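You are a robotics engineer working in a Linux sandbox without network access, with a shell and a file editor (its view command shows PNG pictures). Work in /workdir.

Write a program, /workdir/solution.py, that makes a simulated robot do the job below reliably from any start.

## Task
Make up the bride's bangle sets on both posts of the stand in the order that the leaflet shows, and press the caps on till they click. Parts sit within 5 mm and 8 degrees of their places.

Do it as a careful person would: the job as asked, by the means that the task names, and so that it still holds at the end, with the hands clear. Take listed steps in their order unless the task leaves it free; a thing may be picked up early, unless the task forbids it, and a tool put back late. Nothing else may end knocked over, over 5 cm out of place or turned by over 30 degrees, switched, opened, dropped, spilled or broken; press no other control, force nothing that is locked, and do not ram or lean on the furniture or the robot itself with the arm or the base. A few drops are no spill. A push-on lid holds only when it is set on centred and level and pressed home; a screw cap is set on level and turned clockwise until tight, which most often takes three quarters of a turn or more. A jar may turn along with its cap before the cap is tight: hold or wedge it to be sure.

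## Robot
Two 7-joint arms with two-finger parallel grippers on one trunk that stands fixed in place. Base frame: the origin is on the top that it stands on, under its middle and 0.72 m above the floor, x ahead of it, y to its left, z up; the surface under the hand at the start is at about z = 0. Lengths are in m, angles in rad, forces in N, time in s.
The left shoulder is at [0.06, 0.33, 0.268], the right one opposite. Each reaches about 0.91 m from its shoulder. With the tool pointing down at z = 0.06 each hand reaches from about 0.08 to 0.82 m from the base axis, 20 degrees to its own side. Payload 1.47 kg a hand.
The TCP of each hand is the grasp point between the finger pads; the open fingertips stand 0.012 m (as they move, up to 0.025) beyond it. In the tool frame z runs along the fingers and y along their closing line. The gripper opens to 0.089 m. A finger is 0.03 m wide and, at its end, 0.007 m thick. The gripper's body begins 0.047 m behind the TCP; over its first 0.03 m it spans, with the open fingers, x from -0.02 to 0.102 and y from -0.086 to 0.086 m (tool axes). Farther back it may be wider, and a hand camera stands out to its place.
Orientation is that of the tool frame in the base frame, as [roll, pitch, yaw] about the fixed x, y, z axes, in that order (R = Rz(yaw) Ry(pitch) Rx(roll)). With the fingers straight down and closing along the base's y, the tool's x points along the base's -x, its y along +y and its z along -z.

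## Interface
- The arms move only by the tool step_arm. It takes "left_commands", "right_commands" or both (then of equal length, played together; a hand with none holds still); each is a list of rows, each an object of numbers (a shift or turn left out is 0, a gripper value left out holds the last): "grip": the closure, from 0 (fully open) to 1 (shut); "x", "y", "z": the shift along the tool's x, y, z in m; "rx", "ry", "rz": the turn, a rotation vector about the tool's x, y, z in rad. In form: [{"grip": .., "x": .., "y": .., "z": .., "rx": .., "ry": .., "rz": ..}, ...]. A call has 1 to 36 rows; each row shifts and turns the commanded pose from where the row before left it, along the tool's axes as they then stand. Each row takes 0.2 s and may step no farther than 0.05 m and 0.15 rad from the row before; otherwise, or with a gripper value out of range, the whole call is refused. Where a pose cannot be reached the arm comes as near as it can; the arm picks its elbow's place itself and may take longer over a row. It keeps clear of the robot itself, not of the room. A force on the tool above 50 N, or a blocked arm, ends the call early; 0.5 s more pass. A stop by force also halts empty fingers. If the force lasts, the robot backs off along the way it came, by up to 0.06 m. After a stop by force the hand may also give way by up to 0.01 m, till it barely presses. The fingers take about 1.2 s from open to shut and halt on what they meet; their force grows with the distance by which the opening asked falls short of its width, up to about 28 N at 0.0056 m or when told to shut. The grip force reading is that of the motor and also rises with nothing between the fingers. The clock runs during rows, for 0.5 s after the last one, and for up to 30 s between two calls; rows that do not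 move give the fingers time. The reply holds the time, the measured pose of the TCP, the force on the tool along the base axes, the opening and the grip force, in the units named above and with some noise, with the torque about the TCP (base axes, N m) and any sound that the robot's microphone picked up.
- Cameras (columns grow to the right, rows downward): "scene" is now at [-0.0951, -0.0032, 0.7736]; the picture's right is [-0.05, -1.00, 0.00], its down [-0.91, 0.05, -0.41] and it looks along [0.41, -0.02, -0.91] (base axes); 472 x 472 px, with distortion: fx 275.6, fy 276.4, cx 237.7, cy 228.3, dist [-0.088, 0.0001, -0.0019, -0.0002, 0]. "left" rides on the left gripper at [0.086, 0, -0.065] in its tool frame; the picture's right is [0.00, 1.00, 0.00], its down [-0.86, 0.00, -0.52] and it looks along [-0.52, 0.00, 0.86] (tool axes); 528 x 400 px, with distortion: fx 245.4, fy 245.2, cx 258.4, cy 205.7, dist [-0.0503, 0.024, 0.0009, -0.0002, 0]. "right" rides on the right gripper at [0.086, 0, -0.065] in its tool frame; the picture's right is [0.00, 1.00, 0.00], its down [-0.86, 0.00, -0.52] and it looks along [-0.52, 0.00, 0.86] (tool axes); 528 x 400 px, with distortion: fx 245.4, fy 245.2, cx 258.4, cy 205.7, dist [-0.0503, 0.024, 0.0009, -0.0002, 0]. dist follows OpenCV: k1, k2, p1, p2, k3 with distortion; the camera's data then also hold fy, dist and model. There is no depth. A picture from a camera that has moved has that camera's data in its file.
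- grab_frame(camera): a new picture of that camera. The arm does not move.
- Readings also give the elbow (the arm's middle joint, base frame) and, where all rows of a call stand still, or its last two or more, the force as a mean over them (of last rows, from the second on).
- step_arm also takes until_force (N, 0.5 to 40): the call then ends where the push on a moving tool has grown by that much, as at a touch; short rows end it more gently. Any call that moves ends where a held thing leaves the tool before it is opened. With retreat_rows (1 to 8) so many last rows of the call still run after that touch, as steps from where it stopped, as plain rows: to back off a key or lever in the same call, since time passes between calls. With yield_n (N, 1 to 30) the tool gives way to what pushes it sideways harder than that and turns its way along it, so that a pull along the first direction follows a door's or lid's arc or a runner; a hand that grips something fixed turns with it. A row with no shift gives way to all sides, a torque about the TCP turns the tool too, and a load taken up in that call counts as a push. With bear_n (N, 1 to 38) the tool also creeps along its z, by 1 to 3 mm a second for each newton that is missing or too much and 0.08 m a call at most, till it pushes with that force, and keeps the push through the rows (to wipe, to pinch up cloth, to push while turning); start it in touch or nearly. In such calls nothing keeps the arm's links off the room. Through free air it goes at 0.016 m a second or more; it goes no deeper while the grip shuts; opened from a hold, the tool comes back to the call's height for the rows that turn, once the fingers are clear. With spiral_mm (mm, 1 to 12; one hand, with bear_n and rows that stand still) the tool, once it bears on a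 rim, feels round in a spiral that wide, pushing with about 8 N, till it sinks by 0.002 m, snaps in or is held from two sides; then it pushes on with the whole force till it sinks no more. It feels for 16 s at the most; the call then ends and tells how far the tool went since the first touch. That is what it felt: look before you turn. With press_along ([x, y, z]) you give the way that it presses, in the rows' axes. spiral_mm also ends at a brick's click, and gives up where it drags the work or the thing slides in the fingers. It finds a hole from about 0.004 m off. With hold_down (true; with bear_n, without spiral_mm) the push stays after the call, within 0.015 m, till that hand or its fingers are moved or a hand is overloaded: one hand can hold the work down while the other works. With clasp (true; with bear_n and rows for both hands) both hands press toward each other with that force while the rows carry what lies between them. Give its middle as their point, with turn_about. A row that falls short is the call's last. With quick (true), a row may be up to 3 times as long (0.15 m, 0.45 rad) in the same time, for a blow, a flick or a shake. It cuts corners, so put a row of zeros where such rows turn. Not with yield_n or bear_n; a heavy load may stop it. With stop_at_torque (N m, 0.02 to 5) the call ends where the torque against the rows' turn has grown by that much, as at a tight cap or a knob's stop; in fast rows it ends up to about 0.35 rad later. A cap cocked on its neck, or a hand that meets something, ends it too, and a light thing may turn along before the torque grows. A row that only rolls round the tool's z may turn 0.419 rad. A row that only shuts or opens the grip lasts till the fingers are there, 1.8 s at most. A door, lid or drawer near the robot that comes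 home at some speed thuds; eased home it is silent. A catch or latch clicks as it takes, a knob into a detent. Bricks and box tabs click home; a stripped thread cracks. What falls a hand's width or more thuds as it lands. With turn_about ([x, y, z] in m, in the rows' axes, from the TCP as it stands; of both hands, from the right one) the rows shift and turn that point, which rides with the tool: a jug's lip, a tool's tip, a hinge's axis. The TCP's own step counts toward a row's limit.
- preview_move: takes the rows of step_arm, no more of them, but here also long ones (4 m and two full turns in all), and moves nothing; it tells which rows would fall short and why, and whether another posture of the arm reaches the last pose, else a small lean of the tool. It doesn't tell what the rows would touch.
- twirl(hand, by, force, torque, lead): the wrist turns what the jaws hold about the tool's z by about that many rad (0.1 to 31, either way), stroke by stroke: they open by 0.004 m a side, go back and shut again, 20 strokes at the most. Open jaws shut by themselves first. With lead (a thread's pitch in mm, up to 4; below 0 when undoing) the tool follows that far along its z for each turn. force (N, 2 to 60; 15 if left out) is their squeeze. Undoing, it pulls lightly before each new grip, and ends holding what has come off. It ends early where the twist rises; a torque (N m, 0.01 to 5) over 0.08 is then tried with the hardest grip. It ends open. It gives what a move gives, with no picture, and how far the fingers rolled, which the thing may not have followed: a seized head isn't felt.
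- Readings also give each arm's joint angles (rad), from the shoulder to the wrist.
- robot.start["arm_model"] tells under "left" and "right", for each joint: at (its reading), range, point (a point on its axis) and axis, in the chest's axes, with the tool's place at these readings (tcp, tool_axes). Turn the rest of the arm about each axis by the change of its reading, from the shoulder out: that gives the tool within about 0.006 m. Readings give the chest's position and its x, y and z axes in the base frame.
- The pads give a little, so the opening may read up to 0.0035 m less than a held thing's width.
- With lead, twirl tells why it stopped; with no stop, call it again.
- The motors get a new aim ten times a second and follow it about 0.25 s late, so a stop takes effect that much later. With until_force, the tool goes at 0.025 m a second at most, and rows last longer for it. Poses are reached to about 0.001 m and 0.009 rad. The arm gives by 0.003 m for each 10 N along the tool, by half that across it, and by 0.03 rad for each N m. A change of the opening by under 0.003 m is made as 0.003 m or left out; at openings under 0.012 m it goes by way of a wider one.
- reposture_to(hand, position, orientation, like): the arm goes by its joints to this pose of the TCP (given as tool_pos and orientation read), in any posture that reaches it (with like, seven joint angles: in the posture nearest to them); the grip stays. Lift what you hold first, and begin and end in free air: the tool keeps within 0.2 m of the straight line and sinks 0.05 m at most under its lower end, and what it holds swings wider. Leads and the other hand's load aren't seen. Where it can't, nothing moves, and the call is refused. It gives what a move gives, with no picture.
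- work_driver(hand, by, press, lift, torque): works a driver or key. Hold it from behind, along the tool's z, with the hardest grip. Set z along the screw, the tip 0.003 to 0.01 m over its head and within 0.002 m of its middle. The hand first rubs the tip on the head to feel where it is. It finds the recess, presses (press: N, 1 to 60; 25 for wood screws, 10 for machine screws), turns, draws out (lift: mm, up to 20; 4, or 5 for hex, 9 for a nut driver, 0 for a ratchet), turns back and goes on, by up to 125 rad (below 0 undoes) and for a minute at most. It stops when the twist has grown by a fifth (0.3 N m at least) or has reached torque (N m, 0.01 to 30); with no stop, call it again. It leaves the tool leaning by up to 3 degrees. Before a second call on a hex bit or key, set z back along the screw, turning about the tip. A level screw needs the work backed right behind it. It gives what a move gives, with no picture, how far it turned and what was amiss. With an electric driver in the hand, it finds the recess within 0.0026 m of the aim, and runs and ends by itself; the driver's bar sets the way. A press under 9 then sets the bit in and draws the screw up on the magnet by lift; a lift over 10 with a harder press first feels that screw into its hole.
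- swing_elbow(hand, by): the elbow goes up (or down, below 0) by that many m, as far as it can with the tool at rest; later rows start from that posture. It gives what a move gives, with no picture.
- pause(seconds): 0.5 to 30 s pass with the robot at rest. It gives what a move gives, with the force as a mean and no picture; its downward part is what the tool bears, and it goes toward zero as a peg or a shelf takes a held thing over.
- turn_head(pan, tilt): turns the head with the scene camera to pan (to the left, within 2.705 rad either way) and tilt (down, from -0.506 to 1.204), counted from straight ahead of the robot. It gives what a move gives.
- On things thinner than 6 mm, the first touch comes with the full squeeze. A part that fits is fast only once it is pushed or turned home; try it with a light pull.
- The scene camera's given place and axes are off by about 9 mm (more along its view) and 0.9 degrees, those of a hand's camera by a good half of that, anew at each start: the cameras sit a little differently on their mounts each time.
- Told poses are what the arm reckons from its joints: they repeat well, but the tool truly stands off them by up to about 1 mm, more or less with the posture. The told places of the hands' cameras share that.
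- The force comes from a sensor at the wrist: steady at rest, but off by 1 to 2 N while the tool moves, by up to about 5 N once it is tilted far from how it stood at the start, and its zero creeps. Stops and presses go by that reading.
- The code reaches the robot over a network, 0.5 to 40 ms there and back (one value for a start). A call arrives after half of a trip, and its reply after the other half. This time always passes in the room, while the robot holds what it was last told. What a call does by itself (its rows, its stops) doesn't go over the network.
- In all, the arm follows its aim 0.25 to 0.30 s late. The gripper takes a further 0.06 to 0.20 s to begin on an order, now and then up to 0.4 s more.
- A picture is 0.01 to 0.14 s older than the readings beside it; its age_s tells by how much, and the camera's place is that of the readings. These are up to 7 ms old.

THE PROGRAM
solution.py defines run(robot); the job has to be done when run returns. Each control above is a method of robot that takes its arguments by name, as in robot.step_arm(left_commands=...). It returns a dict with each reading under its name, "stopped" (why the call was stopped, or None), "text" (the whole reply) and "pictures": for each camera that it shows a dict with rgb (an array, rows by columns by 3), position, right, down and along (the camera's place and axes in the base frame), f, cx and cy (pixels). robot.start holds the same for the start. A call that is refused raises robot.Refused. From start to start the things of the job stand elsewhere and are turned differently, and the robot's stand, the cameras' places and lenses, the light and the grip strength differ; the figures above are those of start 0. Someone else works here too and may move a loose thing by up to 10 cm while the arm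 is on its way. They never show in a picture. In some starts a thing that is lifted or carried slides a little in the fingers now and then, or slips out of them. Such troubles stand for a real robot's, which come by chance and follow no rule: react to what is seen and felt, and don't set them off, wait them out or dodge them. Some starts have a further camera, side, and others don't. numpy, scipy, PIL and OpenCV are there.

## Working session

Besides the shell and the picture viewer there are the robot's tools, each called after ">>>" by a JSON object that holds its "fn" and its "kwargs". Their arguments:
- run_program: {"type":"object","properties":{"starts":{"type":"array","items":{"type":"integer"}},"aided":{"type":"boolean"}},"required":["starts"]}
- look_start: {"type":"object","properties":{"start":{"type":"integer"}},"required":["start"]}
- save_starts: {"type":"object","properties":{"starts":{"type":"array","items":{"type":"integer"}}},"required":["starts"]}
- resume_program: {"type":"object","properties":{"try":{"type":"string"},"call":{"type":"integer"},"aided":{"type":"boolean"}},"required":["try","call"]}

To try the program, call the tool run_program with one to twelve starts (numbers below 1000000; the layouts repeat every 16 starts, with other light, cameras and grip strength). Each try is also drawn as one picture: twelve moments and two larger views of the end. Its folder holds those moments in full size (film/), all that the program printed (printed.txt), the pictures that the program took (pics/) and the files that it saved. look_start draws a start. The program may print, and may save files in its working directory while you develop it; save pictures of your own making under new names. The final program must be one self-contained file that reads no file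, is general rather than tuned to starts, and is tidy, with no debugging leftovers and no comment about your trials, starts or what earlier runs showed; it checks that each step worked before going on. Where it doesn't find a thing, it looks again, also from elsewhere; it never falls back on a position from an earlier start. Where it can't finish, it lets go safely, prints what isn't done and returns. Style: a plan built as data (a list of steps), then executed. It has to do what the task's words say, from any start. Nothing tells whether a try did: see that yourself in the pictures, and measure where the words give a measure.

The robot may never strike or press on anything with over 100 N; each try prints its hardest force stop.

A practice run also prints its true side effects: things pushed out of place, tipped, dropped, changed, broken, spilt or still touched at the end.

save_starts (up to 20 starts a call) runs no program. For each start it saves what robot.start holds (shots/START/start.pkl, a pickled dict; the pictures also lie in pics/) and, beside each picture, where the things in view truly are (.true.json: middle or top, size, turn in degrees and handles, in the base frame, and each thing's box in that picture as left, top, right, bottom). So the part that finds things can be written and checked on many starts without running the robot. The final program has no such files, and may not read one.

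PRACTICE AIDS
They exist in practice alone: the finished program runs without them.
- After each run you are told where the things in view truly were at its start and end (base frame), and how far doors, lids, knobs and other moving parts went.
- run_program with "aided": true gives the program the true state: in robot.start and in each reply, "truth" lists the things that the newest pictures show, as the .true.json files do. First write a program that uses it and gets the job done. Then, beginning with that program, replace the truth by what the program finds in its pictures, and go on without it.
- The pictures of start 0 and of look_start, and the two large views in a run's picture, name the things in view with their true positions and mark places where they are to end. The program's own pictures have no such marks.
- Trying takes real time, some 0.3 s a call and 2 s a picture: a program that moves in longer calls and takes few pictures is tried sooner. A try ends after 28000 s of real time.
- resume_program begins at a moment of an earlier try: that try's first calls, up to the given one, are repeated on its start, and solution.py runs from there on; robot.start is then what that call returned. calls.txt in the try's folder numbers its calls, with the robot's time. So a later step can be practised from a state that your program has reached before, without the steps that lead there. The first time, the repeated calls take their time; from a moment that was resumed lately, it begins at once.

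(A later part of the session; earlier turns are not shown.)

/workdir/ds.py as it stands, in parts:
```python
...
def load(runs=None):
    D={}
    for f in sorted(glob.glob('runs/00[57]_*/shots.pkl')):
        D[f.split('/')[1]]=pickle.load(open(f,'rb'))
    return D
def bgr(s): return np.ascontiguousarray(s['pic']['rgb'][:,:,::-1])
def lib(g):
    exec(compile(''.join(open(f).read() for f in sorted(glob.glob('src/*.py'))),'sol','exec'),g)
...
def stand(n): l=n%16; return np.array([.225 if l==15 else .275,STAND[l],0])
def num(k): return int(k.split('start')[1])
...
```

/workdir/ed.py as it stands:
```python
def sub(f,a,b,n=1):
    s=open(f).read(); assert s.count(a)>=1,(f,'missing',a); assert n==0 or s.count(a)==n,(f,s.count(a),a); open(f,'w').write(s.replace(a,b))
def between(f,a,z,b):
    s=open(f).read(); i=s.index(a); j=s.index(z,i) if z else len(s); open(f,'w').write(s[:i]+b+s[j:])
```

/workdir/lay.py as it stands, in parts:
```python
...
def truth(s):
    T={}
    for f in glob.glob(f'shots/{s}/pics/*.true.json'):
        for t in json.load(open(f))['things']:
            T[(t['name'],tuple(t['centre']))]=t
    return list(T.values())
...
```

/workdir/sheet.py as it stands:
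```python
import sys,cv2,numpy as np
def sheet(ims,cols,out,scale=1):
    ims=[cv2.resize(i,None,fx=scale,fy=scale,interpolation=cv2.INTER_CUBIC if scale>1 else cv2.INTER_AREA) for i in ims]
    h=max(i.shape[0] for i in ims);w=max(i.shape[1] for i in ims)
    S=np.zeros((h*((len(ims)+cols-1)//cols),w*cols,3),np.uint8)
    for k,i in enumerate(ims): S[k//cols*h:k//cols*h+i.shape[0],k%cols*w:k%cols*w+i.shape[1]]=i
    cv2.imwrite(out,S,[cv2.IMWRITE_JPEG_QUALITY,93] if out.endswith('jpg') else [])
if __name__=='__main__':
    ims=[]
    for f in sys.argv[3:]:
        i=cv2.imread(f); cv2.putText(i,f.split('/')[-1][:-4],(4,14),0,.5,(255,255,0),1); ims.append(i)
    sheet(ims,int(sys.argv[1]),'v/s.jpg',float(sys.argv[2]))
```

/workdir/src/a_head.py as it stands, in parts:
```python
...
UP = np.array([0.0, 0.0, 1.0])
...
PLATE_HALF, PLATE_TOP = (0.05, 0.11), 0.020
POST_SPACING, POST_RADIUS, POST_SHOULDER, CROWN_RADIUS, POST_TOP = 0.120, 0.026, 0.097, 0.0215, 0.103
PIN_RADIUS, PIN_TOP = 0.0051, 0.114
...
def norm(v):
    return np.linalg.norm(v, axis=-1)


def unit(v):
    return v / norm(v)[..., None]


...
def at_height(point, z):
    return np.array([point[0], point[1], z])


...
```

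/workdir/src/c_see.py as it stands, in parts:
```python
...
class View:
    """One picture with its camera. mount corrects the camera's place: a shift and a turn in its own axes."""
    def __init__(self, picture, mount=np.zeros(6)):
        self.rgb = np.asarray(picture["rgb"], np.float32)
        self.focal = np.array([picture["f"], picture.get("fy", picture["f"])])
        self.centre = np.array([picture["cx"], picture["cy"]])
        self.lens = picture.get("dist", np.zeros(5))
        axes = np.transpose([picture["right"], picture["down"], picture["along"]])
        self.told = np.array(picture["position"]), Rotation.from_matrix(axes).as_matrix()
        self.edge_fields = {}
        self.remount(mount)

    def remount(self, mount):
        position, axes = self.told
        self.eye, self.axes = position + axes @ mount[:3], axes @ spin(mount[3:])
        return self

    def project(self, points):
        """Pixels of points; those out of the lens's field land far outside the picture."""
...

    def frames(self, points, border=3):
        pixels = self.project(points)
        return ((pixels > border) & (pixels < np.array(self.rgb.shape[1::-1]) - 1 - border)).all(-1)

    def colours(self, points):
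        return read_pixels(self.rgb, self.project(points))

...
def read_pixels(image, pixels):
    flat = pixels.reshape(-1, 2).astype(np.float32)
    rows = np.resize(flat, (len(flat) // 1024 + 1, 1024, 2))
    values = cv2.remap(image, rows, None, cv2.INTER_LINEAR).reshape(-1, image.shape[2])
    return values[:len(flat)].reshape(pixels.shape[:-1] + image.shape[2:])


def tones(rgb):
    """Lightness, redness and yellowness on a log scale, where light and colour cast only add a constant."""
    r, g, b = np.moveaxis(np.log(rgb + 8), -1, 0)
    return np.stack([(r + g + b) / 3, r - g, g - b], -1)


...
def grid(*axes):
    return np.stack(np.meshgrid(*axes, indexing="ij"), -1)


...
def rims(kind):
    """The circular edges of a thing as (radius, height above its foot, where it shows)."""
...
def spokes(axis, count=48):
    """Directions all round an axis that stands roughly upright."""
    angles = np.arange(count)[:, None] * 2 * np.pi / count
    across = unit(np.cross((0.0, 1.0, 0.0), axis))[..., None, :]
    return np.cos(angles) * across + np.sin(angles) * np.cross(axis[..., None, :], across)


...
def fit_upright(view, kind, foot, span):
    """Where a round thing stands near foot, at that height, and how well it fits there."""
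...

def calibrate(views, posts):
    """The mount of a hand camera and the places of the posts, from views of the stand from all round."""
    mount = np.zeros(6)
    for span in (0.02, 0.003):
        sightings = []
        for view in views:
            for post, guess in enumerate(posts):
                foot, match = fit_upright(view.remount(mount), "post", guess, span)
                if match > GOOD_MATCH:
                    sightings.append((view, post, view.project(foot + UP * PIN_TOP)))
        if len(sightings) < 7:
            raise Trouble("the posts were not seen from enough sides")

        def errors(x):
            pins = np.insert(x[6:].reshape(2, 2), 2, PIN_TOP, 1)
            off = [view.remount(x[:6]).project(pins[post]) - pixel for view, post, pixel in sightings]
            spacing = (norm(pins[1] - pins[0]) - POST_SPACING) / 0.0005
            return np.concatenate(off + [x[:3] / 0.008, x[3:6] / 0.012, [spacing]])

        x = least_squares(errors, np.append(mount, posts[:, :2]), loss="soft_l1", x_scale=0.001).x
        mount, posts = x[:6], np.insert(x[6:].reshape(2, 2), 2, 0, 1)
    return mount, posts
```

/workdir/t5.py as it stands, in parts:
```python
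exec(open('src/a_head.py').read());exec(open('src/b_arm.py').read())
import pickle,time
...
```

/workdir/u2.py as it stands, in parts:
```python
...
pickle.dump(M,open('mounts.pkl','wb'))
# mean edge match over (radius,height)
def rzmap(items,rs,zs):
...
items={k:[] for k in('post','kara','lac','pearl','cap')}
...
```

View /workdir/v/s.jpg

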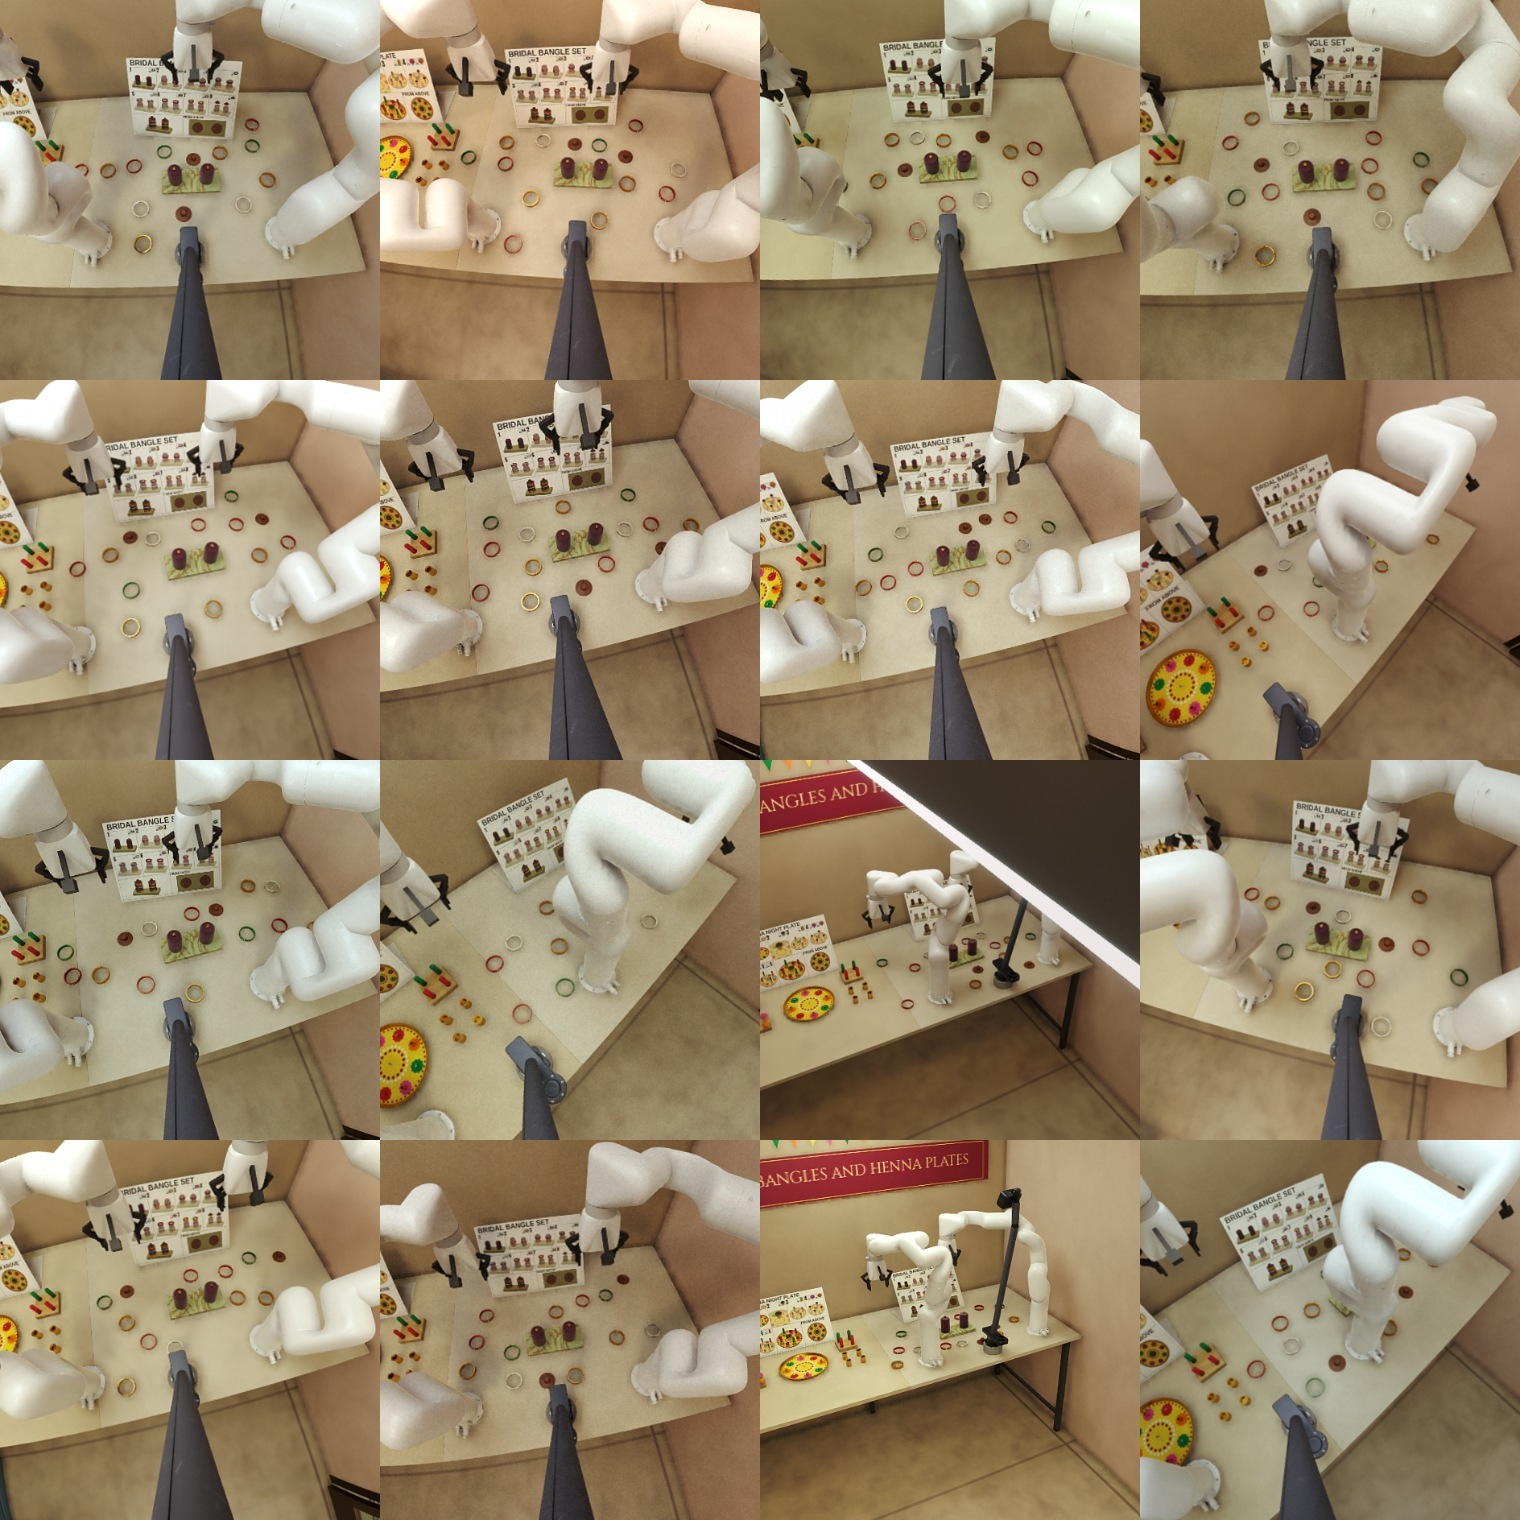

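```bash
cd /workdir && cat > u3.py <<'E'
from ds import *
lib(globals())
D=load(); M=pickle.load(open('mounts.pkl','rb'))
for k in ('007_start18','007_start23','005_start2'):
    v=D[k]; m=stand(num(k)); P=np.array([m-(0,.06,0),m+(0,.06,0)]); print(k)
    for s in v[:45]:
        V=View(s['pic'],M[k,s['hand']][0]); o=s['state'][s['hand']+'_orientation']
        if s['tag']=='calib' and k=='007_start18': print(' calib',s['hand'],o,s['pic']['age_s'],[(fit_upright(V,'post',p,.008)[0]-p)[:2]*1e3 for p in P])
        if s['tag']=='post': p=P[s['post']];print(' post',s['hand'],o,(fit_upright(V,'post',p,.008)[0]-p)[:2]*1e3)
        if s['tag']=='hover' and k!='005_start2': p=s['foot'];print('      hover',s['hand'],p,(fit_upright(V,s['kind'],p,.008)[0]-p)[:2]*1e3)
E
python3 u3.py; grep -E "thread|touch" runs/007_start18/log.txt | head -12
```

```text
007_start18
 calib left [-3.141, -0.004, -3.0] 0.078 [array([ 0.11, -2.8 ]), array([-0.09, -2.99])]
 calib left [3.14, -0.004, -1.599] 0.103 [array([2.31, 6.57]), array([ 0.05, -3.24])]
 calib left [-3.138, 0.0, -0.197] 0.085 [array([-0.46, -3.23]), array([ 0.  , -3.15])]
 calib left [-3.14, -0.002, 1.201] 0.1 [array([-0.13, -2.93]), array([ 0.15, -3.01])]
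 calib left [3.14, -0.003, -0.896] 0.081 [array([ 1.08, -1.98]), array([ 0.88, -3.93])]
 calib right [3.138, 0.002, -1.031] 0.082 [array([-0.56, -2.98]), array([-0.61, -3.8 ])]
 calib right [3.141, 0.0, 0.367] 0.106 [array([-0.91, -3.53]), array([-0.85, -3.38])]
 calib right [3.141, 0.0, 1.765] 0.098 [array([-0.56, -4.09]), array([-0.87, -3.46])]
 calib right [-3.141, -0.002, -3.117] 0.089 [array([-0.3 , -2.84]), array([-0.84, -3.38])]
 calib right [-3.138, 0.0, 1.07] 0.08 [array([-0.49, -1.5 ]), array([-0.39, -2.8 ])]
      hover right [0.25 0.26 0.  ] [-0.97 -0.34]
 post right [3.14, 0.005, 0.265] [1.42 1.55]
      hover right [ 0.41 -0.01  0.  ] [-0.62 -0.7 ]
 post right [3.14, 0.003, 1.049] [ 0.51 -0.92]
      hover right [ 0.34 -0.37  0.  ] [-0.12 -0.23]
 post right [3.138, 0.0, 0.522] [1.36 2.02]
      hover left [ 0.14 -0.    0.  ] [ 1.53 -0.95]
 post left [-3.138, 0.0, -0.526] [ 2.01 -3.93]
      hover right [0.24 0.41 0.  ] [-1.06 -0.95]
 post right [3.14, -0.201, 0.001] [1.46 0.97]
      hover left [ 0.21 -0.32  0.  ] [ 1.4 -0.3]
 post left [3.138, 0.002, -0.522] [ 2.08 -3.56]
      hover left [ 0.14 -0.13  0.  ] [ 0.69 -1.11]
 post left [-3.138, -0.002, -0.784] [1.53 0.31]
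      hover right [0.43 0.1  0.  ] [-0.58  0.2 ]
 post right [-3.138, -0.002, 0.785] [ 1.02 -1.74]
      hover right [0.05 0.11 0.  ] [-0.84 -0.22]
 post right [-3.141, 0.001, 1.052] [0.8  2.59]
      hover left [0.43 0.21 0.  ] [ 0.95 -1.5 ]
 post left [-3.139, 0.002, -0.787] [ 1.43 -0.4 ]
007_start23
 thread foot z 0.0499 False [-0.6  0.2 -0.3]
 thread foot z 0.0521 False [-0.5 -0.5 -0.2]
 thread foot z 0.0514 False [-0.1 -0.1 -0.3]
 thread foot z 0.0499 False [ 0.  -0.2 -0.3]
 thread foot z 0.0513 False [ 0.4 -0.2 -0.3]
 thread foot z 0.0510 False [-0.1 -2.5 -0.2]
 thread foot z 0.0618 False [-0.4  2.3  2.9]
 thread foot z 0.0797 True [ 0.1 -1.   0.1]
 thread foot z 0.0727 False [-0.1 -0.4  0.3]
 thread foot z 0.0849 False [ 0.2 -0.1  0.1]
 touch [-0.0004  0.0003  0.0108]
 spiral stopped in row 8 (right hand): it sank and bears again, or is held from two sides; the commanded pose is now the measured one [-0.0003  0.0017 -0.0018] ['snap'] [-0.94 -2.02  8.99] [('the right tool went since the first touch', [-0.0003, 0.0016, -0.0125]), ('heard', 'snap'), ('stopped in row 8 (right hand)', 'it sank and bears again, or is held from two sides; the commanded pose is now the measured one')]Traceback (most recent call last):
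  File "/workdir/u3.py", line 7, in <module>
    V=View(s['pic'],M[k,s['hand']][0]); o=s['state'][s['hand']+'_orientation']
                    ~^^^^^^^^^^^^^
KeyError: ('007_start23', 'left')
```

```bash
cd /workdir && cat > u3.py <<'E'
from ds import *
from lay import truth
lib(globals())
D=load(); M=pickle.load(open('mounts.pkl','rb'))
for n in range(20): print(n,[(t['centre'],t['size']) for t in truth(n) if 'stand' in t['name']],end='; ')
ims=[]
for k in D:
    v=D[k]; m=stand(num(k)); P=np.array([m-(0,.06,0),m+(0,.06,0)]); print('\n',k)
    for s in [s for s in v if s['tag']=='post'][:6]:
        V=View(s['pic'],M[k,s['hand']][0]); o=s['state'][s['hand']+'_orientation']
        p=P[s['post']];print(s['hand'][0],s['post'],'%.1f'%o[2],(fit_upright(V,'post',p,.008)[0]-p)[:2]*1e3,end=' | ')
    if k=='007_start18':
      for s in v[1:17]:
        V=View(s['pic'],M[k,s['hand']][0]);im=bgr(s); 
        c=m+np.array([[.05,.11,.02],[.05,-.11,.02],[-.05,-.11,.02],[-.05,.11,.02]])
        for a,b in zip(c,np.roll(c,1,0)):
            for p in V.project(np.linspace(a,b,15)): cv2.circle(im,tuple(p.round().astype(int).tolist()),1,(255,0,0),-1)
        for p in V.project(P+UP*.114): cv2.circle(im,tuple(p.round().astype(int).tolist()),2,(255,0,0),-1)
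        cv2.putText(im,s['tag']+str([t['centre'] for t in s['truth'] if 'stand' in t['name']]),(4,14),0,.5,(255,0,0));ims.append(im[:270])
sheet(ims[:4]+ims[5:9]+ims[11:13]+ims[14:16],3,'v/s.jpg')
E
python3 u3.py
```

```text
0 []; 1 [([0.275, -0.015, 0.057], [0.22, 0.1, 0.114])]; 2 []; 3 []; 4 [([0.275, -0.115, 0.057], [0.22, 0.1, 0.114])]; 5 []; 6 [([0.275, -0.115, 0.057], [0.22, 0.1, 0.114])]; 7 []; 8 [([0.275, -0.115, 0.057], [0.22, 0.1, 0.114])]; 9 []; 10 []; 11 []; 12 [([0.275, -0.115, 0.057], [0.22, 0.1, 0.114])]; 13 [([0.275, -0.015, 0.057], [0.22, 0.1, 0.114])]; 14 []; 15 []; 16 []; 17 [([0.275, -0.015, 0.057], [0.22, 0.1, 0.114])]; 18 []; 19 []; 
 005_start15
r 0 -0.8 [1.09 0.63] | r 0 -0.8 [1.16 0.25] | r 0 -0.8 [ 1.13 -0.13] | 
 005_start2
r 0 0.8 [1.86 3.61] | l 1 -0.5 [ 2.47 -3.37] | r 0 0.8 [2.08 3.65] | l 1 -0.5 [ 2.48 -3.67] | l 0 -1.0 [1.92 0.15] | r 1 1.0 [ 1.53 -0.15] | 
 007_start18
r 0 0.3 [1.42 1.55] | r 1 1.0 [ 0.51 -0.92] | r 0 0.5 [1.36 2.02] | l 1 -0.5 [ 2.01 -3.93] | r 0 0.0 [1.46 0.97] | l 1 -0.5 [ 2.08 -3.56] | 
 007_start23
r 0 -0.8 [1.45 1.31] | r 1 -0.8 [ 1.45 -2.75] | r 0 -1.3 [0.06 0.69] | r 1 -0.8 [ 1.74 -3.44] | r 0 -1.3 [0.28 0.82] | r 1 -1.0 [ 0.97 -3.73] | 
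 007_start25
r 0 -0.3 [2.86 1.22] | r 1 -2.1 [-0.91 -4.72] | r 0 -1.0 [ 1.54 -0.07] | r 1 -0.0 [ 2.82 -1.95] | r 0 -1.0 [ 1.58 -0.22] | r 1 -0.3 [ 3.97 -3.41] | 
 007_start30
l 0 -1.3 [ 0.18 -0.04] | l 1 -0.5 [ 2.09 -4.92] | r 0 1.0 [1.52 2.51] | r 1 1.0 [ 1.6  -1.55] | r 0 1.0 [1.28 2.58] | l 1 -0.3 [ 2.27 -4.43] | 
 007_start31
r 0 -1.0 [0.82 0.06] | r 0 -1.8 [-0.89 -0.07] | r 0 -1.0 [ 1.17 -0.33] | r 0 -0.8 [1.64 0.06] | r 1 -2.1 [-0.55 -4.65] | r 0 -3.1 [-2.45  1.5 ] | 
```

View /workdir/v/s.jpg

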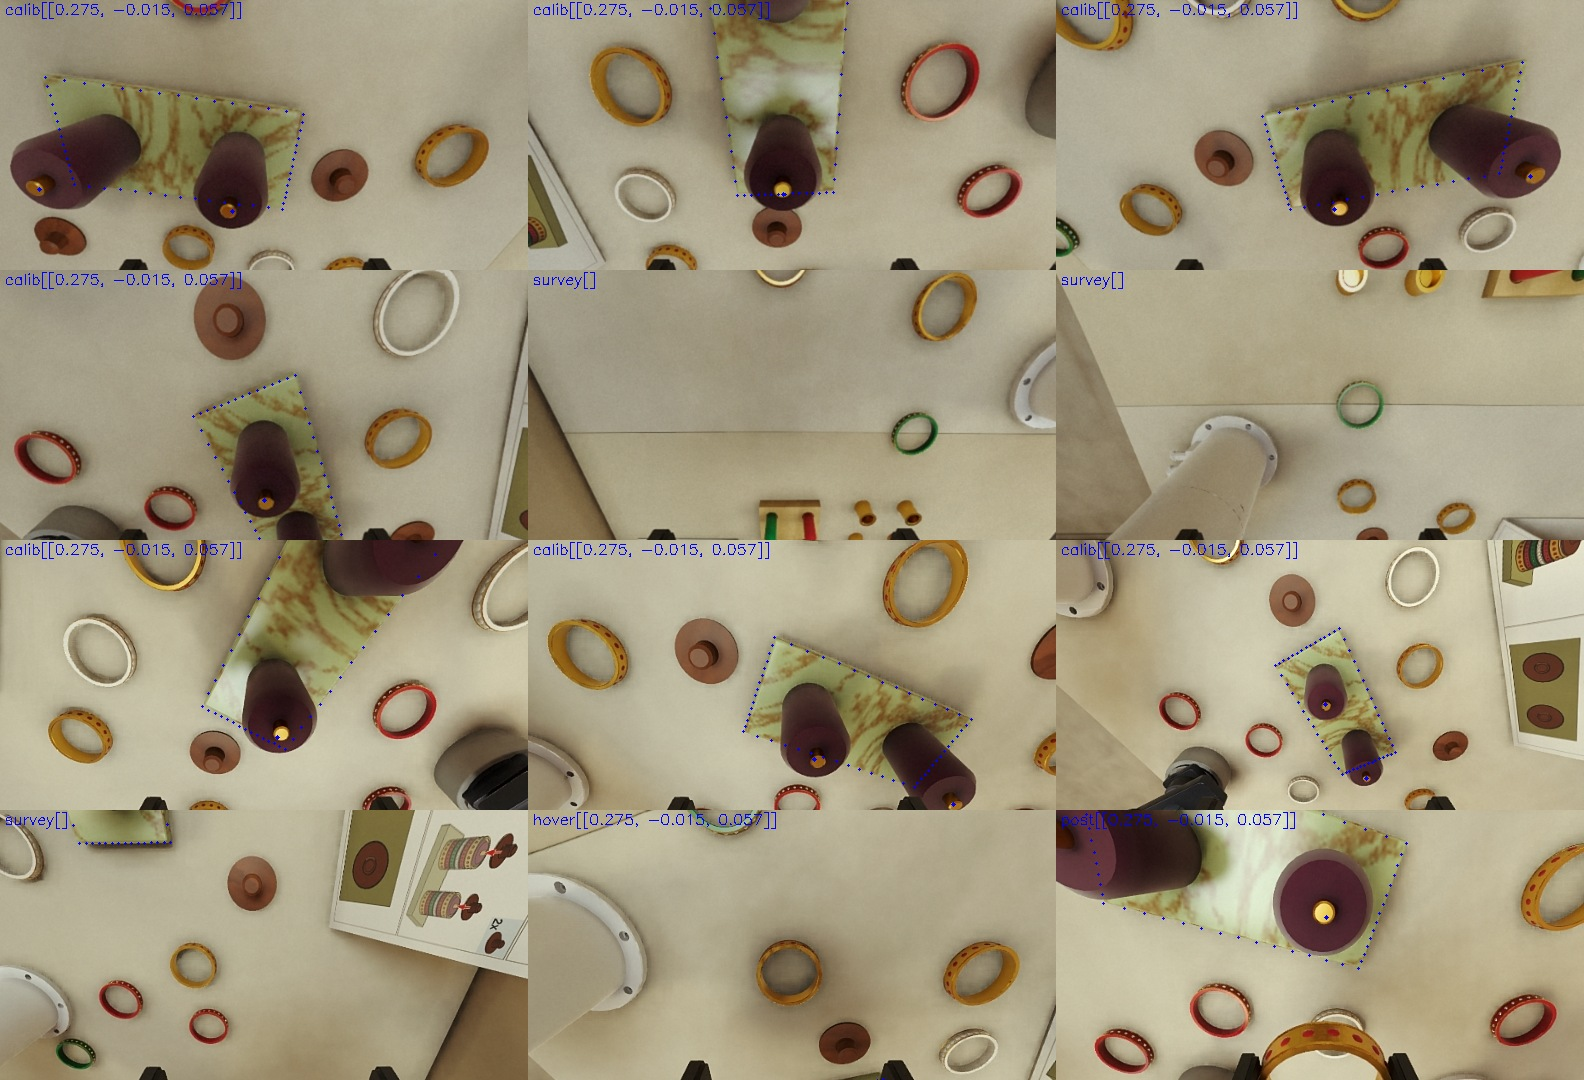

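```bash
cd /workdir && cat > u4.py <<'E'
from ds import *
lib(globals())
D=load(); M=pickle.load(open('mounts.pkl','rb'))
KN={'kara bangle':'gold','lac bangle':'red','pearl bangle':'pearl','post cap':'cap'}
for (k,h),(mt,ps) in M.items():
  for rings in(0,1):
    S=[s for s in D[k] if s['tag']=='calib' and s['hand']==h]; V=[View(s['pic']) for s in S]
    L=[('post',p) for p in ps]+[(a,at_height(c,0)) for a,c in {(KN[t['name']],tuple(t['centre'])) for s in S for t in s['truth'] if t['name'] in KN and rings and norm(np.array(t['centre'])-ps.mean(0))<.25}]
    X=np.array([l[1] for l in L]); H=np.array([rims(l[0])[0][1] for l in L]);X0=X.copy(); X0[:2]=stand(num(k))+np.array([[0,-.058,0],[0,.058,0]])
    for it in range(3):
        ob=[]
        for v in V:
            for j,l in enumerate(L):
                f,sc=fit_upright(v.remount(mt),l[0],X[j],.004)
                if sc>.45 and v.frames(f+UP*H[j],25): ob.append((v,j,v.project(f+UP*H[j])))
        def err(x):
            P=np.c_[x[6:].reshape(-1,2),H]
            return np.concatenate([v.remount(x[:6]).project(P[j])-px for v,j,px in ob]+[x[:3]/.02,x[3:6]/.03])
        r=least_squares(err,np.append(mt,X[:,:2]),loss='soft_l1',x_scale=.001);mt=r.x[:6];X[:,:2]=r.x[6:].reshape(-1,2)
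    e=[(fit_upright(View(s['pic'],mt),'post',X0[s['post']],.008)[0]-X0[s['post']])[:2]*1e3 for s in [s for s in D[k] if s['tag']=='post'][:4] if s['hand']==h][:2]
    print(k[4:],h[0],mt[:3]*1e3,np.degrees(mt[3:]),((X-X0)[:2,:2]*1e3).ravel(),'sp %.1f'%(norm(X[1]-X[0])*1e3),len(ob),'px %.2f'%r.fun.std(),*e)
E
python3 u4.py
```

```text
start15 r [-0.54  2.93  0.65] [-0.5   0.03  0.02] [-0.66  0.16 -0.31  0.  ] sp 115.8 10 px 0.25 [-0.8   0.34] [-0.93  0.  ]
start15 r [-0.42  3.06  0.44] [-0.45 -0.01  0.03] [-0.64  0.06 -0.31  0.08] sp 116.0 26 px 0.22 [-0.7   0.22] [-0.76 -0.11]
start2 l [-2.17  2.9   4.59] [-0.36  0.47  0.26] [ 0.92 -0.09 -0.19 -0.67] sp 115.4 10 px 0.25 [-0.06  0.14] [-0.1  -0.06]
start2 l [-2.46  2.32  3.14] [-0.57  0.55  0.28] [ 0.91 -0.67 -0.22 -0.02] sp 116.6 27 px 0.34 [ 0.8  -0.14] [ 0.75 -0.46]
start2 r [-7.59  4.36  1.27] [-0.13 -0.    0.08] [-0.11  0.24  0.44 -0.23] sp 115.5 10 px 0.17 [ 0.1  -0.91] [ 0.33 -0.4 ]
start2 r [-7.52  4.8   1.02] [ 0.04 -0.02  0.01] [-0.01  0.2   0.39 -0.13] sp 115.7 31 px 0.25 [ 0.17 -0.71] [ 0.39 -0.29]
start18 l [ 0.67 -0.26  5.7 ] [-0.4   0.16  0.08] [-0.09  0.85  0.06 -0.38] sp 114.8 8 px 0.25 [-1.07 -0.11]
start18 l [0.52 0.18 4.3 ] [-0.23  0.22  0.05] [ 0.14 -0.49  0.13 -0.57] sp 115.9 28 px 0.26 [-0.28 -0.46]
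start18 r [-3.26  3.16 -0.77] [ 0.23 -0.13 -0.04] [-0.53  0.28 -0.74 -0.79] sp 114.9 8 px 0.29 [-2.2  -1.58] [-1.08 -1.88]
start18 r [-3.44  2.24 -2.25] [-0.08 -0.08 -0.02] [-0.47 -0.93 -0.77 -0.98] sp 116.0 29 px 0.24 [-0.99 -1.25] [-0.67 -0.93]
start23 r [4.42 6.79 7.28] [-0.56  0.05 -0.02] [-0.36  0.9  -0.02  1.14] sp 116.2 10 px 0.21 [-0.44  0.84] [-0.44  0.97]
start23 r [4.37 7.2  7.9 ] [-0.41  0.07 -0.02] [-0.32  1.12 -0.05  0.84] sp 115.7 28 px 0.23 [-0.69  1.06] [-0.73  1.19]
start25 r [-0.02  5.11  0.87] [-0.36  0.07  0.02] [ 0.1   0.11 -0.14 -0.34] sp 115.5 10 px 0.20 [ 0.04 -0.47] [ 0.61 -0.18]
start25 r [-0.03  5.88  0.92] [-0.09  0.08 -0.  ] [ 0.19  0.1  -0.15 -0.4 ] sp 115.5 31 px 0.24 [-0.13 -0.32] [ 0.6  -0.11]
start30 l [-0.24  1.03  9.64] [-0.07  0.22  0.13] [-0.31  0.19 -0.03 -0.25] sp 115.6 10 px 0.23 [-0.42 -0.19] [-0.51 -1.39]
start30 l [-0.05  1.15 10.03] [-0.01  0.17  0.06] [-0.25  0.37 -0.06 -0.4 ] sp 115.2 32 px 0.24 [-0.43 -0.05] [-0.73 -1.39]
start30 r [ 6.23 -1.26  6.07] [-0.05 -0.02 -0.09] [-0.16  0.4   0.03 -0.38] sp 115.2 10 px 0.17 [ 0.33 -2.18] [ 0.12 -2.57]
start30 r [ 5.96 -1.3   5.54] [-0.06  0.08 -0.03] [-0.16  0.19  0.09 -0.21] sp 115.6 32 px 0.19 [ 0.34 -1.81] [ 0.16 -2.19]
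start31 r [1.83 4.27 4.38] [0.23 0.12 0.03] [-0.49  0.06 -0.35  0.36] sp 116.3 10 px 0.26 [-0.41 -0.1 ] [-0.17 -0.04]
start31 r [1.82 4.76 4.59] [ 0.4   0.13 -0.01] [-0.41  0.12 -0.34  0.24] sp 116.1 25 px 0.24 [-0.46  0.  ] [-0.11  0.16]
```

```bash
cd /workdir && python3 - <<'E'
from ed import *
sub('src/a_head.py','= 0.120, 0.026','= 0.116, 0.026')
sub('u2.py','.06,0),m+(0,.06,0)','.058,0),m+(0,.058,0)')
between('u2.py','# mean edge',None,'')
E
python3 u2.py; cat > u5.py <<'E'
from ds import *
lib(globals())
for n in (0,1,2,3,4,8,12,13,14,16,17,18,19):
    d=pickle.load(open(f'shots/{n}/start.pkl','rb')); m=stand(n)
    for c,p in d['pictures'].items():
        V=View(p)
        if not V.frames(m,20): continue
        T=tones(V.rgb[::4,::4]).reshape(-1,3); ref=np.median(T[T[:,0]>np.median(T[:,0])],0)
        f=lambda P:np.median(tones(V.colours(P)).reshape(-1,3),0)-ref
        print(n,c,'ref',ref,'post',f(m+grid([0],[-.058,.058],[.05,.06,.07,.08])),'plate',f(m+grid([-.03,0,.03],[-.095,0,.095],[.02])))
E
python3 u5.py
```

```text
005_start15 right [-0.44  3.05  0.46] [-0.46  0.    0.01] [-0.63  0.1  -0.3   0.09] rms 0.25 0.7s
005_start2 left [-1.79  2.99  3.89] [-0.34  0.34  0.21] [ 0.95 -0.35 -0.2  -0.37] rms 0.30 0.7s
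005_start2 right [-7.56  4.31  0.68] [-0.15 -0.03  0.05] [-0.06  0.02  0.41 -0.  ] rms 0.18 0.7s
007_start18 left [0.83 0.07 4.16] [-0.28  0.13  0.06] [-0.05 -0.55  0.11 -0.59] rms 0.58 0.7s
007_start18 right [-3.3   2.46 -2.11] [-0.   -0.13 -0.04] [-0.56 -0.92 -0.75 -0.95] rms 0.29 0.7s
007_start23 right [4.37 7.05 7.47] [-0.48  0.06 -0.01] [-0.34  0.99 -0.04  1.01] rms 0.24 0.7s
007_start25 right [0.02 5.12 0.38] [-0.36  0.04  0.02] [ 0.1  -0.12 -0.14 -0.14] rms 0.20 0.7s
007_start30 left [-0.09  0.91  9.1 ] [-0.12  0.19  0.11] [-0.32 -0.02 -0.05 -0.02] rms 0.25 0.7s
007_start30 right [ 6.17 -1.4   5.  ] [-0.1   0.02 -0.05] [-0.13  0.03  0.09  0.02] rms 0.20 0.7s
007_start31 right [1.75 4.16 4.73] [0.2  0.14 0.06] [-0.5   0.21 -0.31  0.24] rms 0.27 0.7s
0 scene ref [5.15 0.05 0.15] post [-1.1   0.53 -0.25] plate [-0.29 -0.01  0.29]
1 scene ref [5.21 0.13 0.2 ] post [-1.05  0.53 -0.26] plate [-0.29 -0.03  0.25]
1 left ref [5.19 0.06 0.16] post [-2.16  0.2  -0.19] plate [-0.83 -0.06 -0.16]
1 side ref [5.01 0.17 0.22] post [-1.31  0.59 -0.34] plate [-0.15 -0.05  0.08]
2 scene ref [5.1  0.04 0.23] post [-1.11  0.42 -0.24] plate [-0.19 -0.05  0.22]
2 right ref [5.11 0.04 0.21] post [-1.25  0.58 -0.3 ] plate [-0.14 -0.06 -0.06]
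2 side ref [5.02 0.08 0.24] post [-1.38  0.62 -0.38] plate [-0.72  0.08  0.09]
3 scene ref [5.09 0.06 0.2 ] post [-1.16  0.48 -0.16] plate [-0.27  0.05  0.08]
4 scene ref [5.24 0.05 0.13] post [-1.09  0.53 -0.24] plate [-0.34  0.02  0.32]
4 side ref [5.23 0.01 0.15] post [-1.19  0.53 -0.23] plate [-0.23 -0.03  0.15]
8 scene ref [5.17 0.02 0.14] post [-1.15  0.51 -0.25] plate [-0.41  0.03  0.35]
8 left ref [5.17 0.06 0.21] post [-1.21  0.55 -0.24] plate [-0.42  0.11  0.22]
8 side ref [5.07 0.05 0.2 ] post [-1.4   0.66 -0.34] plate [-0.29  0.    0.13]
12 scene ref [5.15 0.07 0.21] post [-1.08  0.42 -0.17] plate [-0.33 -0.05  0.25]
12 right ref [5.18 0.09 0.23] post [-1.29  0.55 -0.28] plate [-0.07 -0.06 -0.06]
12 left ref [5.06 0.06 0.23] post [-1.33  0.44 -0.23] plate [-0.69  0.04  0.24]
13 scene ref [5.05 0.1  0.21] post [-1.17  0.47 -0.26] plate [-0.42 -0.01  0.26]
13 right ref [5.07 0.12 0.24] post [-1.24  0.53 -0.24] plate [-0.12 -0.03 -0.06]
14 scene ref [5.09 0.12 0.26] post [-1.36  0.56 -0.35] plate [-0.17 -0.06  0.25]
14 right ref [5.2  0.11 0.25] post [-1.2   0.6  -0.33] plate [-0.11 -0.02 -0.02]
14 side ref [5.08 0.14 0.25] post [-0.7   0.11  0.  ] plate [-0.09 -0.05  0.12]
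16 scene ref [5.26 0.07 0.22] post [-1.05  0.53 -0.23] plate [-0.3   0.    0.33]
16 right ref [5.54 0.   0.1 ] post [-0.51  0.31 -0.1 ] plate [-0.09  0.01  0.24]
16 side ref [5.04 0.13 0.2 ] post [-0.52  0.14  0.08] plate [-0.87 -0.    0.09]
17 scene ref [5.15 0.02 0.12] post [-1.11  0.53 -0.24] plate [-0.34 -0.    0.26]
17 right ref [5.16 0.02 0.12] post [-1.3   0.6  -0.29] plate [-0.13 -0.04 -0.04]
17 left ref [5.31 0.04 0.11] post [-1.1   0.48 -0.23] plate [-0.23  0.03  0.17]
17 side ref [5.11 0.12 0.15] post [-1.46  0.58 -0.31] plate [-0.55 -0.05  0.34]
18 scene ref [5.26 0.05 0.15] post [-1.1   0.36 -0.08] plate [-0.4   0.02  0.28]
19 scene ref [5.26 0.03 0.15] post [-1.06  0.52 -0.23] plate [-0.25 -0.01  0.27]
```

```bash
cd /workdir && python3 - <<'E'
from ed import *
sub('src/c_see.py','''    def frames(self, points''','''    def locate(self, pixel, z):
        """The point at height z that a pixel shows."""
        flat = (np.array([[pixel]], float) - self.centre) / self.focal
        ray = self.axes @ np.append(cv2.undistortPoints(flat, np.eye(3), self.lens), 1)
        return self.eye + ray * (z - self.eye[2]) / min(ray[2], -1e-3)

    def frames(self, points''')
sub('src/c_see.py','picture.get("dist", np.zeros(5))','np.array(picture.get("dist", np.zeros(5)), float)')
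sub('src/c_see.py','''def calibrate(''','''def spot_posts(view):
    """Rough places of the posts, from right to left: two purple patches of their size and spacing."""
    shades = tones(cv2.GaussianBlur(view.rgb, (0, 0), 1))
    white = np.median(shades[shades[..., 0] > np.median(shades[..., 0])], 0)
    light, red, yellow = np.moveaxis(shades - white, -1, 0)
    purple = (light < -0.6) & (red - yellow > 0.35) & (yellow < 0.02) & (red < 0.9)
    patches = ndimage.binary_opening(ndimage.binary_fill_holes(purple), iterations=2).astype(np.uint8)
    _, _, stats, middles = cv2.connectedComponentsWithStats(patches)
    shape = np.vstack([POST_RADIUS * spokes(UP) + UP * z for z in (PLATE_TOP, POST_TOP)])
    found = []
    for area, pixel in zip(stats[1:, cv2.CC_STAT_AREA], middles[1:]):
        foot = at_height(view.locate(pixel, (PLATE_TOP + PIN_TOP) / 2), 0)
        expected = cv2.contourArea(cv2.convexHull(view.project(foot + shape).astype(np.float32)))
        if norm(foot) < 1.3 and 0.55 * expected < area < 1.3 * expected:
            found.append(foot)
    pairs = [(abs(norm(b - a) - POST_SPACING), a, b) for a in found for b in found if a[1] < b[1]]
    misfit, *posts = min(pairs, key=lambda pair: pair[0], default=(np.inf,))
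    return np.array(posts) if misfit < 0.012 else None


def calibrate(''')
E
cat > u5.py <<'E'
from ds import *
lib(globals())
def rep(p,m):
    r=spot_posts(View(p)); return '-' if r is None else '%.0f'%(norm(r-m-np.array([[0,-.058,0],[0,.058,0]])).max()*1e3)
for f in sorted(glob.glob('shots/*/start.pkl'),key=lambda f:int(f.split('/')[1])):
    n=int(f.split('/')[1]);d=pickle.load(open(f,'rb')); m=stand(n)
    print(n,n%16,*[c[:2]+':'+rep(p,m) for c,p in d['pictures'].items()],end=' | ')
for k,v in load().items(): print('\n',k,*[s['tag'][0]+rep(s['pic'],stand(num(k))) for s in v])
E
python3 u5.py
```

```text
0 0 sc:- ri:- le:- | 1 1 sc:- ri:- le:- si:- | 2 2 sc:- ri:- le:- si:- | 3 3 sc:- ri:- le:- | 4 4 sc:- ri:- le:- si:- | 5 5 sc:22 ri:10 le:- si:- | 6 6 sc:- ri:- le:- si:- | 7 7 sc:- ri:3 le:- si:- | 8 8 sc:6 ri:- le:- si:- | 9 9 sc:- ri:- le:- si:- | 10 10 sc:- ri:- le:- si:- | 11 11 sc:- ri:- le:- | 12 12 sc:- ri:11 le:- | 13 13 sc:- ri:3 le:- | 14 14 sc:- ri:15 le:- si:- | 15 15 sc:- ri:10 le:- | 16 0 sc:- ri:5 le:- si:- | 17 1 sc:4 ri:- le:17 si:- | 18 2 sc:- ri:- le:- | 19 3 sc:- ri:- le:- | 
 005_start15 l- s18 s- c6 c3 c7 c2 c5 s- s- s- s- t- h- t- h- p7 a- h- t- h- p7 a- t- h- p7 a- h- t- h-

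 005_start2 l- c- c4 c- c5 c6 s- s- c14 c13 c11 c15 c9 s- s- h- p- a- h8 p- a- h- p- a- h- p- a- t9 t- h- p- a- h- p- a- h- p- a- h- p17 a- h- p- a- h- p- a- h- p- a- h- p- a-

 007_start18 l- c15 c- c- c8 c- s- s- c- c10 c- c6 c8 s- s- h- p- a9 h- p- a- h- p- a- h- p- a- h- p- a9 h- p- a- h- p12 a- h- p- a- h- p- a- t- h- p- a- t- h- p- a- h- p- a-

 007_start23 l- s- c- c10 c- c14 c9 s- s- s- h- p- a- h- p- a- h- p- a8 h- p- a- h- p- a7 h- p- a- h- p- a- h- p- a- h- p- a- h- p- a- h- p- a- h- p- a- h- p- a- h- p- a-

 007_start25 l- s- s- c7 c4 c6 c3 c5 s22 s- s- s- h- p7 a10 h- p- a- h- p- a- h- p- a7 h- p- a- h- p- a- h- p9 a- h- p- a- h- p- a- h- p- a- h- p- a- h- p- a- h- t- h- t-

 007_start30 l- c- c6 c- c6 c7 s- s- c14 c- c10 c- c10 s- s- h- p- a10 h- p- a- h- p- a- h9 p- a- h- p- a- h- p- a- h- p- a- h- t- t- h- p- a- h- p- a- h- p- a- h- p- a- h- p- a-

 007_start31 l- s- s- c- c4 c- c6 c7 s- s- s- s- h- p- a6 h- t- h- p- a5 h- t- h- p- a7 t7 h- p10 a- h- t- t- h- p- a- h- p- a15 h- t- t- h- p- a-
```

>>> {"fn": "save_starts", "kwargs": {"starts": [20,21,22,23,24,25,26,27,28,29,30,31,39,41,42,46,47,58,62,74]}}

```text
shots/20: start.pkl, pics/000_scene.true.json, pics/000_right.true.json, pics/000_left.true.json, pics/000_side.true.json
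shots/21: start.pkl, pics/000_scene.true.json, pics/000_right.true.json, pics/000_left.true.json
shots/22: start.pkl, pics/000_scene.true.json, pics/000_right.true.json, pics/000_left.true.json, pics/000_side.true.json
shots/23: start.pkl, pics/000_scene.true.json, pics/000_right.true.json, pics/000_left.true.json, pics/000_side.true.json
shots/24: start.pkl, pics/000_scene.true.json, pics/000_right.true.json, pics/000_left.true.json, pics/000_side.true.json
shots/25: start.pkl, pics/000_scene.true.json, pics/000_right.true.json, pics/000_left.true.json, pics/000_side.true.json
shots/26: start.pkl, pics/000_scene.true.json, pics/000_right.true.json, pics/000_left.true.json, pics/000_side.true.json
shots/27: start.pkl, pics/000_scene.true.json, pics/000_right.true.json, pics/000_left.true.json
shots/28: start.pkl, pics/000_scene.true.json, pics/000_right.true.json, pics/000_left.true.json
shots/29: start.pkl, pics/000_scene.true.json, pics/000_right.true.json, pics/000_left.true.json, pics/000_side.true.json
shots/30: start.pkl, pics/000_scene.true.json, pics/000_right.true.json, pics/000_left.true.json
shots/31: start.pkl, pics/000_scene.true.json, pics/000_right.true.json, pics/000_left.true.json, pics/000_side.true.json
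shots/39: start.pkl, pics/000_scene.true.json, pics/000_right.true.json, pics/000_left.true.json, pics/000_side.true.json
shots/41: start.pkl, pics/000_scene.true.json, pics/000_right.true.json, pics/000_left.true.json, pics/000_side.true.json
shots/42: start.pkl, pics/000_scene.true.json, pics/000_right.true.json, pics/000_left.true.json, pics/000_side.true.json
shots/46: start.pkl, pics/000_scene.true.json, pics/000_right.true.json, pics/000_left.true.json, pics/000_side.true.json
shots/47: start.pkl, pics/000_scene.true.json, pics/000_right.true.json, pics/000_left.true.json, pics/000_side.true.json
shots/58: start.pkl, pics/000_scene.true.json, pics/000_right.true.json, pics/000_left.true.json, pics/000_side.true.json
shots/62: start.pkl, pics/000_scene.true.json, pics/000_right.true.json, pics/000_left.true.json, pics/000_side.true.json
shots/74: start.pkl, pics/000_scene.true.json, pics/000_right.true.json, pics/000_left.true.json, pics/000_side.true.json
```

```bash
cd /workdir && python3 - <<'E'
from ed import *
between('src/c_see.py','def spot_posts','def calibrate(','''def spot_posts(view):
    """Rough places of the posts, from right to left, and how well purple patches fill their outlines."""
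    shades = tones(cv2.GaussianBlur(view.rgb, (0, 0), 1))
    white = np.median(shades[shades[..., 0] >= np.median(shades[..., 0])], 0)
    light, red, yellow = np.moveaxis(shades - white, -1, 0)
    purple = (light < -0.55) & (red - 1.5 * yellow > 0.3) & (yellow < 0.1) & (red > 0.15) & (red < 0.9)
    purple = ndimage.binary_fill_holes(purple).astype(np.float32)[..., None]
    feet = grid(np.arange(-0.1, 0.9, 0.005), np.arange(-1.1, 1.1, 0.005), 0.0).reshape(-1, 3)
    feet = feet[read_pixels(purple, view.project(feet + 0.06 * UP))[:, 0] > 0.5]
    out = spokes(UP, 16)
    facing = unit((view.eye - feet)[:, :2]) @ out[:, :2].T
    heights = np.interp(facing, (-0.3, 0.3), (POST_TOP, PLATE_TOP))[..., None] * UP
    within, without = (read_pixels(purple, view.project(feet[:, None] + heights + radius * out)).mean((1, 2))
                       for radius in (0.6 * POST_RADIUS, 1.4 * POST_RADIUS))
    best = np.argsort(without - within)[:400]
    feet, fill = feet[best], (within - without)[best]
    apart = feet - feet[:, None]
    pairs = np.minimum(fill, fill[:, None]) * (np.abs(norm(apart) - POST_SPACING) < 0.007) * (apart[..., 1] > 0)
    if not pairs.size:
        return 0.0, None
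    return pairs.max(), feet[list(np.unravel_index(pairs.argmax(), pairs.shape))]


''')
between('src/c_see.py','    def locate(','    def frames(','')
E
cat > u5.py <<'E'
from ds import *
lib(globals())
R=[]
def rep(p,m):
    s,r=spot_posts(View(p))
    if s<.1: return '-'
    e=norm(r-m-np.array([[0,-.058,0],[0,.058,0]])).max()*1e3; R.append((s,e)); return '%.0f/%.0f'%(s*100,e)
for f in sorted(glob.glob('shots/*/start.pkl'),key=lambda f:int(f.split('/')[1])%16):
    n=int(f.split('/')[1]);d=pickle.load(open(f,'rb')); m=stand(n)
    print(n,n%16,*[c[:2]+':'+rep(p,m) for c,p in d['pictures'].items()])
for k,v in load().items(): print(k,*[s['tag'][0]+rep(s['pic'],stand(num(k))) for s in v if s['tag'] in('calib','survey','leaflet')])
E
time python3 u5.py
```

```text
0 0 sc:87/10 ri:19/526 le:13/520
16 0 sc:69/6 ri:96/6 le:18/623 si:50/48
17 1 sc:88/3 ri:82/10 le:100/14 si:44/128
1 1 sc:80/8 ri:- le:37/623 si:44/77
2 2 sc:84/13 ri:69/13 le:- si:50/63
18 2 sc:86/30 ri:29/551 le:-
3 3 sc:70/27 ri:25/652 le:12/627
19 3 sc:66/10 ri:- le:-
20 4 sc:78/31 ri:77/9 le:40/6 si:43/28
4 4 sc:67/5 ri:- le:12/635 si:50/32
5 5 sc:86/20 ri:100/9 le:- si:56/71
21 5 sc:98/13 ri:20/13 le:-
6 6 sc:64/6 ri:74/20 le:27/30 si:42/97
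22 6 sc:58/27 ri:74/15 le:56/9 si:45/13
39 7 sc:- ri:73/5 le:- si:44/122
23 7 sc:- ri:61/12 le:- si:41/50
7 7 sc:- ri:92/5 le:- si:56/43
8 8 sc:92/5 ri:28/634 le:31/15 si:56/43
24 8 sc:69/13 ri:18/653 le:- si:42/60
9 9 sc:- ri:43/9 le:- si:37/266
25 9 sc:- ri:51/10 le:- si:41/90
41 9 sc:- ri:70/17 le:- si:41/99
42 10 sc:35/65 ri:88/9 le:- si:39/45
26 10 sc:86/9 ri:100/7 le:- si:40/43
74 10 sc:37/220 ri:29/640 le:16/572 si:42/153
10 10 sc:55/45 ri:65/9 le:- si:42/23
58 10 sc:82/18 ri:65/5 le:- si:47/95
27 11 sc:77/18 ri:97/3 le:-
11 11 sc:69/13 ri:42/635 le:-
12 12 sc:68/16 ri:69/10 le:19/9
28 12 sc:37/174 ri:85/14 le:-
13 13 sc:77/8 ri:85/9 le:-
29 13 sc:79/17 ri:41/12 le:- si:48/64
62 14 sc:74/12 ri:88/10 le:- si:47/119
46 14 sc:50/158 ri:31/722 le:- si:45/84
14 14 sc:53/3 ri:100/9 le:22/610 si:32/102
30 14 sc:52/58 ri:31/749 le:11/606
31 15 sc:- ri:85/6 le:31/620 si:42/32
15 15 sc:- ri:83/10 le:17/525
47 15 sc:41/147 ri:87/13 le:- si:50/21
005_start15 l- s56/6 s- c96/5 c84/5 c78/5 c85/9 c79/3 s43/13 s- s46/9 s31/66
005_start2 l- c100/5 c100/9 c84/5 c84/6 c76/5 s- s29/212 c71/9 c100/9 c85/16 c91/13 c92/10 s56/9 s-
007_start18 l- c99/5 c- c87/2 c79/3 c97/7 s- s40/82 c44/19 c81/5 c62/5 c83/3 c96/5 s- s12/350
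007_start23 l- s- c100/12 c94/12 c94/12 c100/14 c83/12 s42/17 s57/24 s43/23
007_start25 l- s- s- c86/6 c62/9 c88/5 c86/8 c70/6 s59/9 s- s56/9 s31/75
007_start30 l- c100/2 c84/2 c81/5 c88/5 c81/5 s- s- c90/13 c85/12 c81/10 c93/9 c95/5 s38/12 s-
007_start31 l- s- s- c99/9 c93/5 c100/7 c88/9 c76/5 s57/5 s- s- s-
real	0m6.850s
user	0m5.721s
sys	0m1.168s
```

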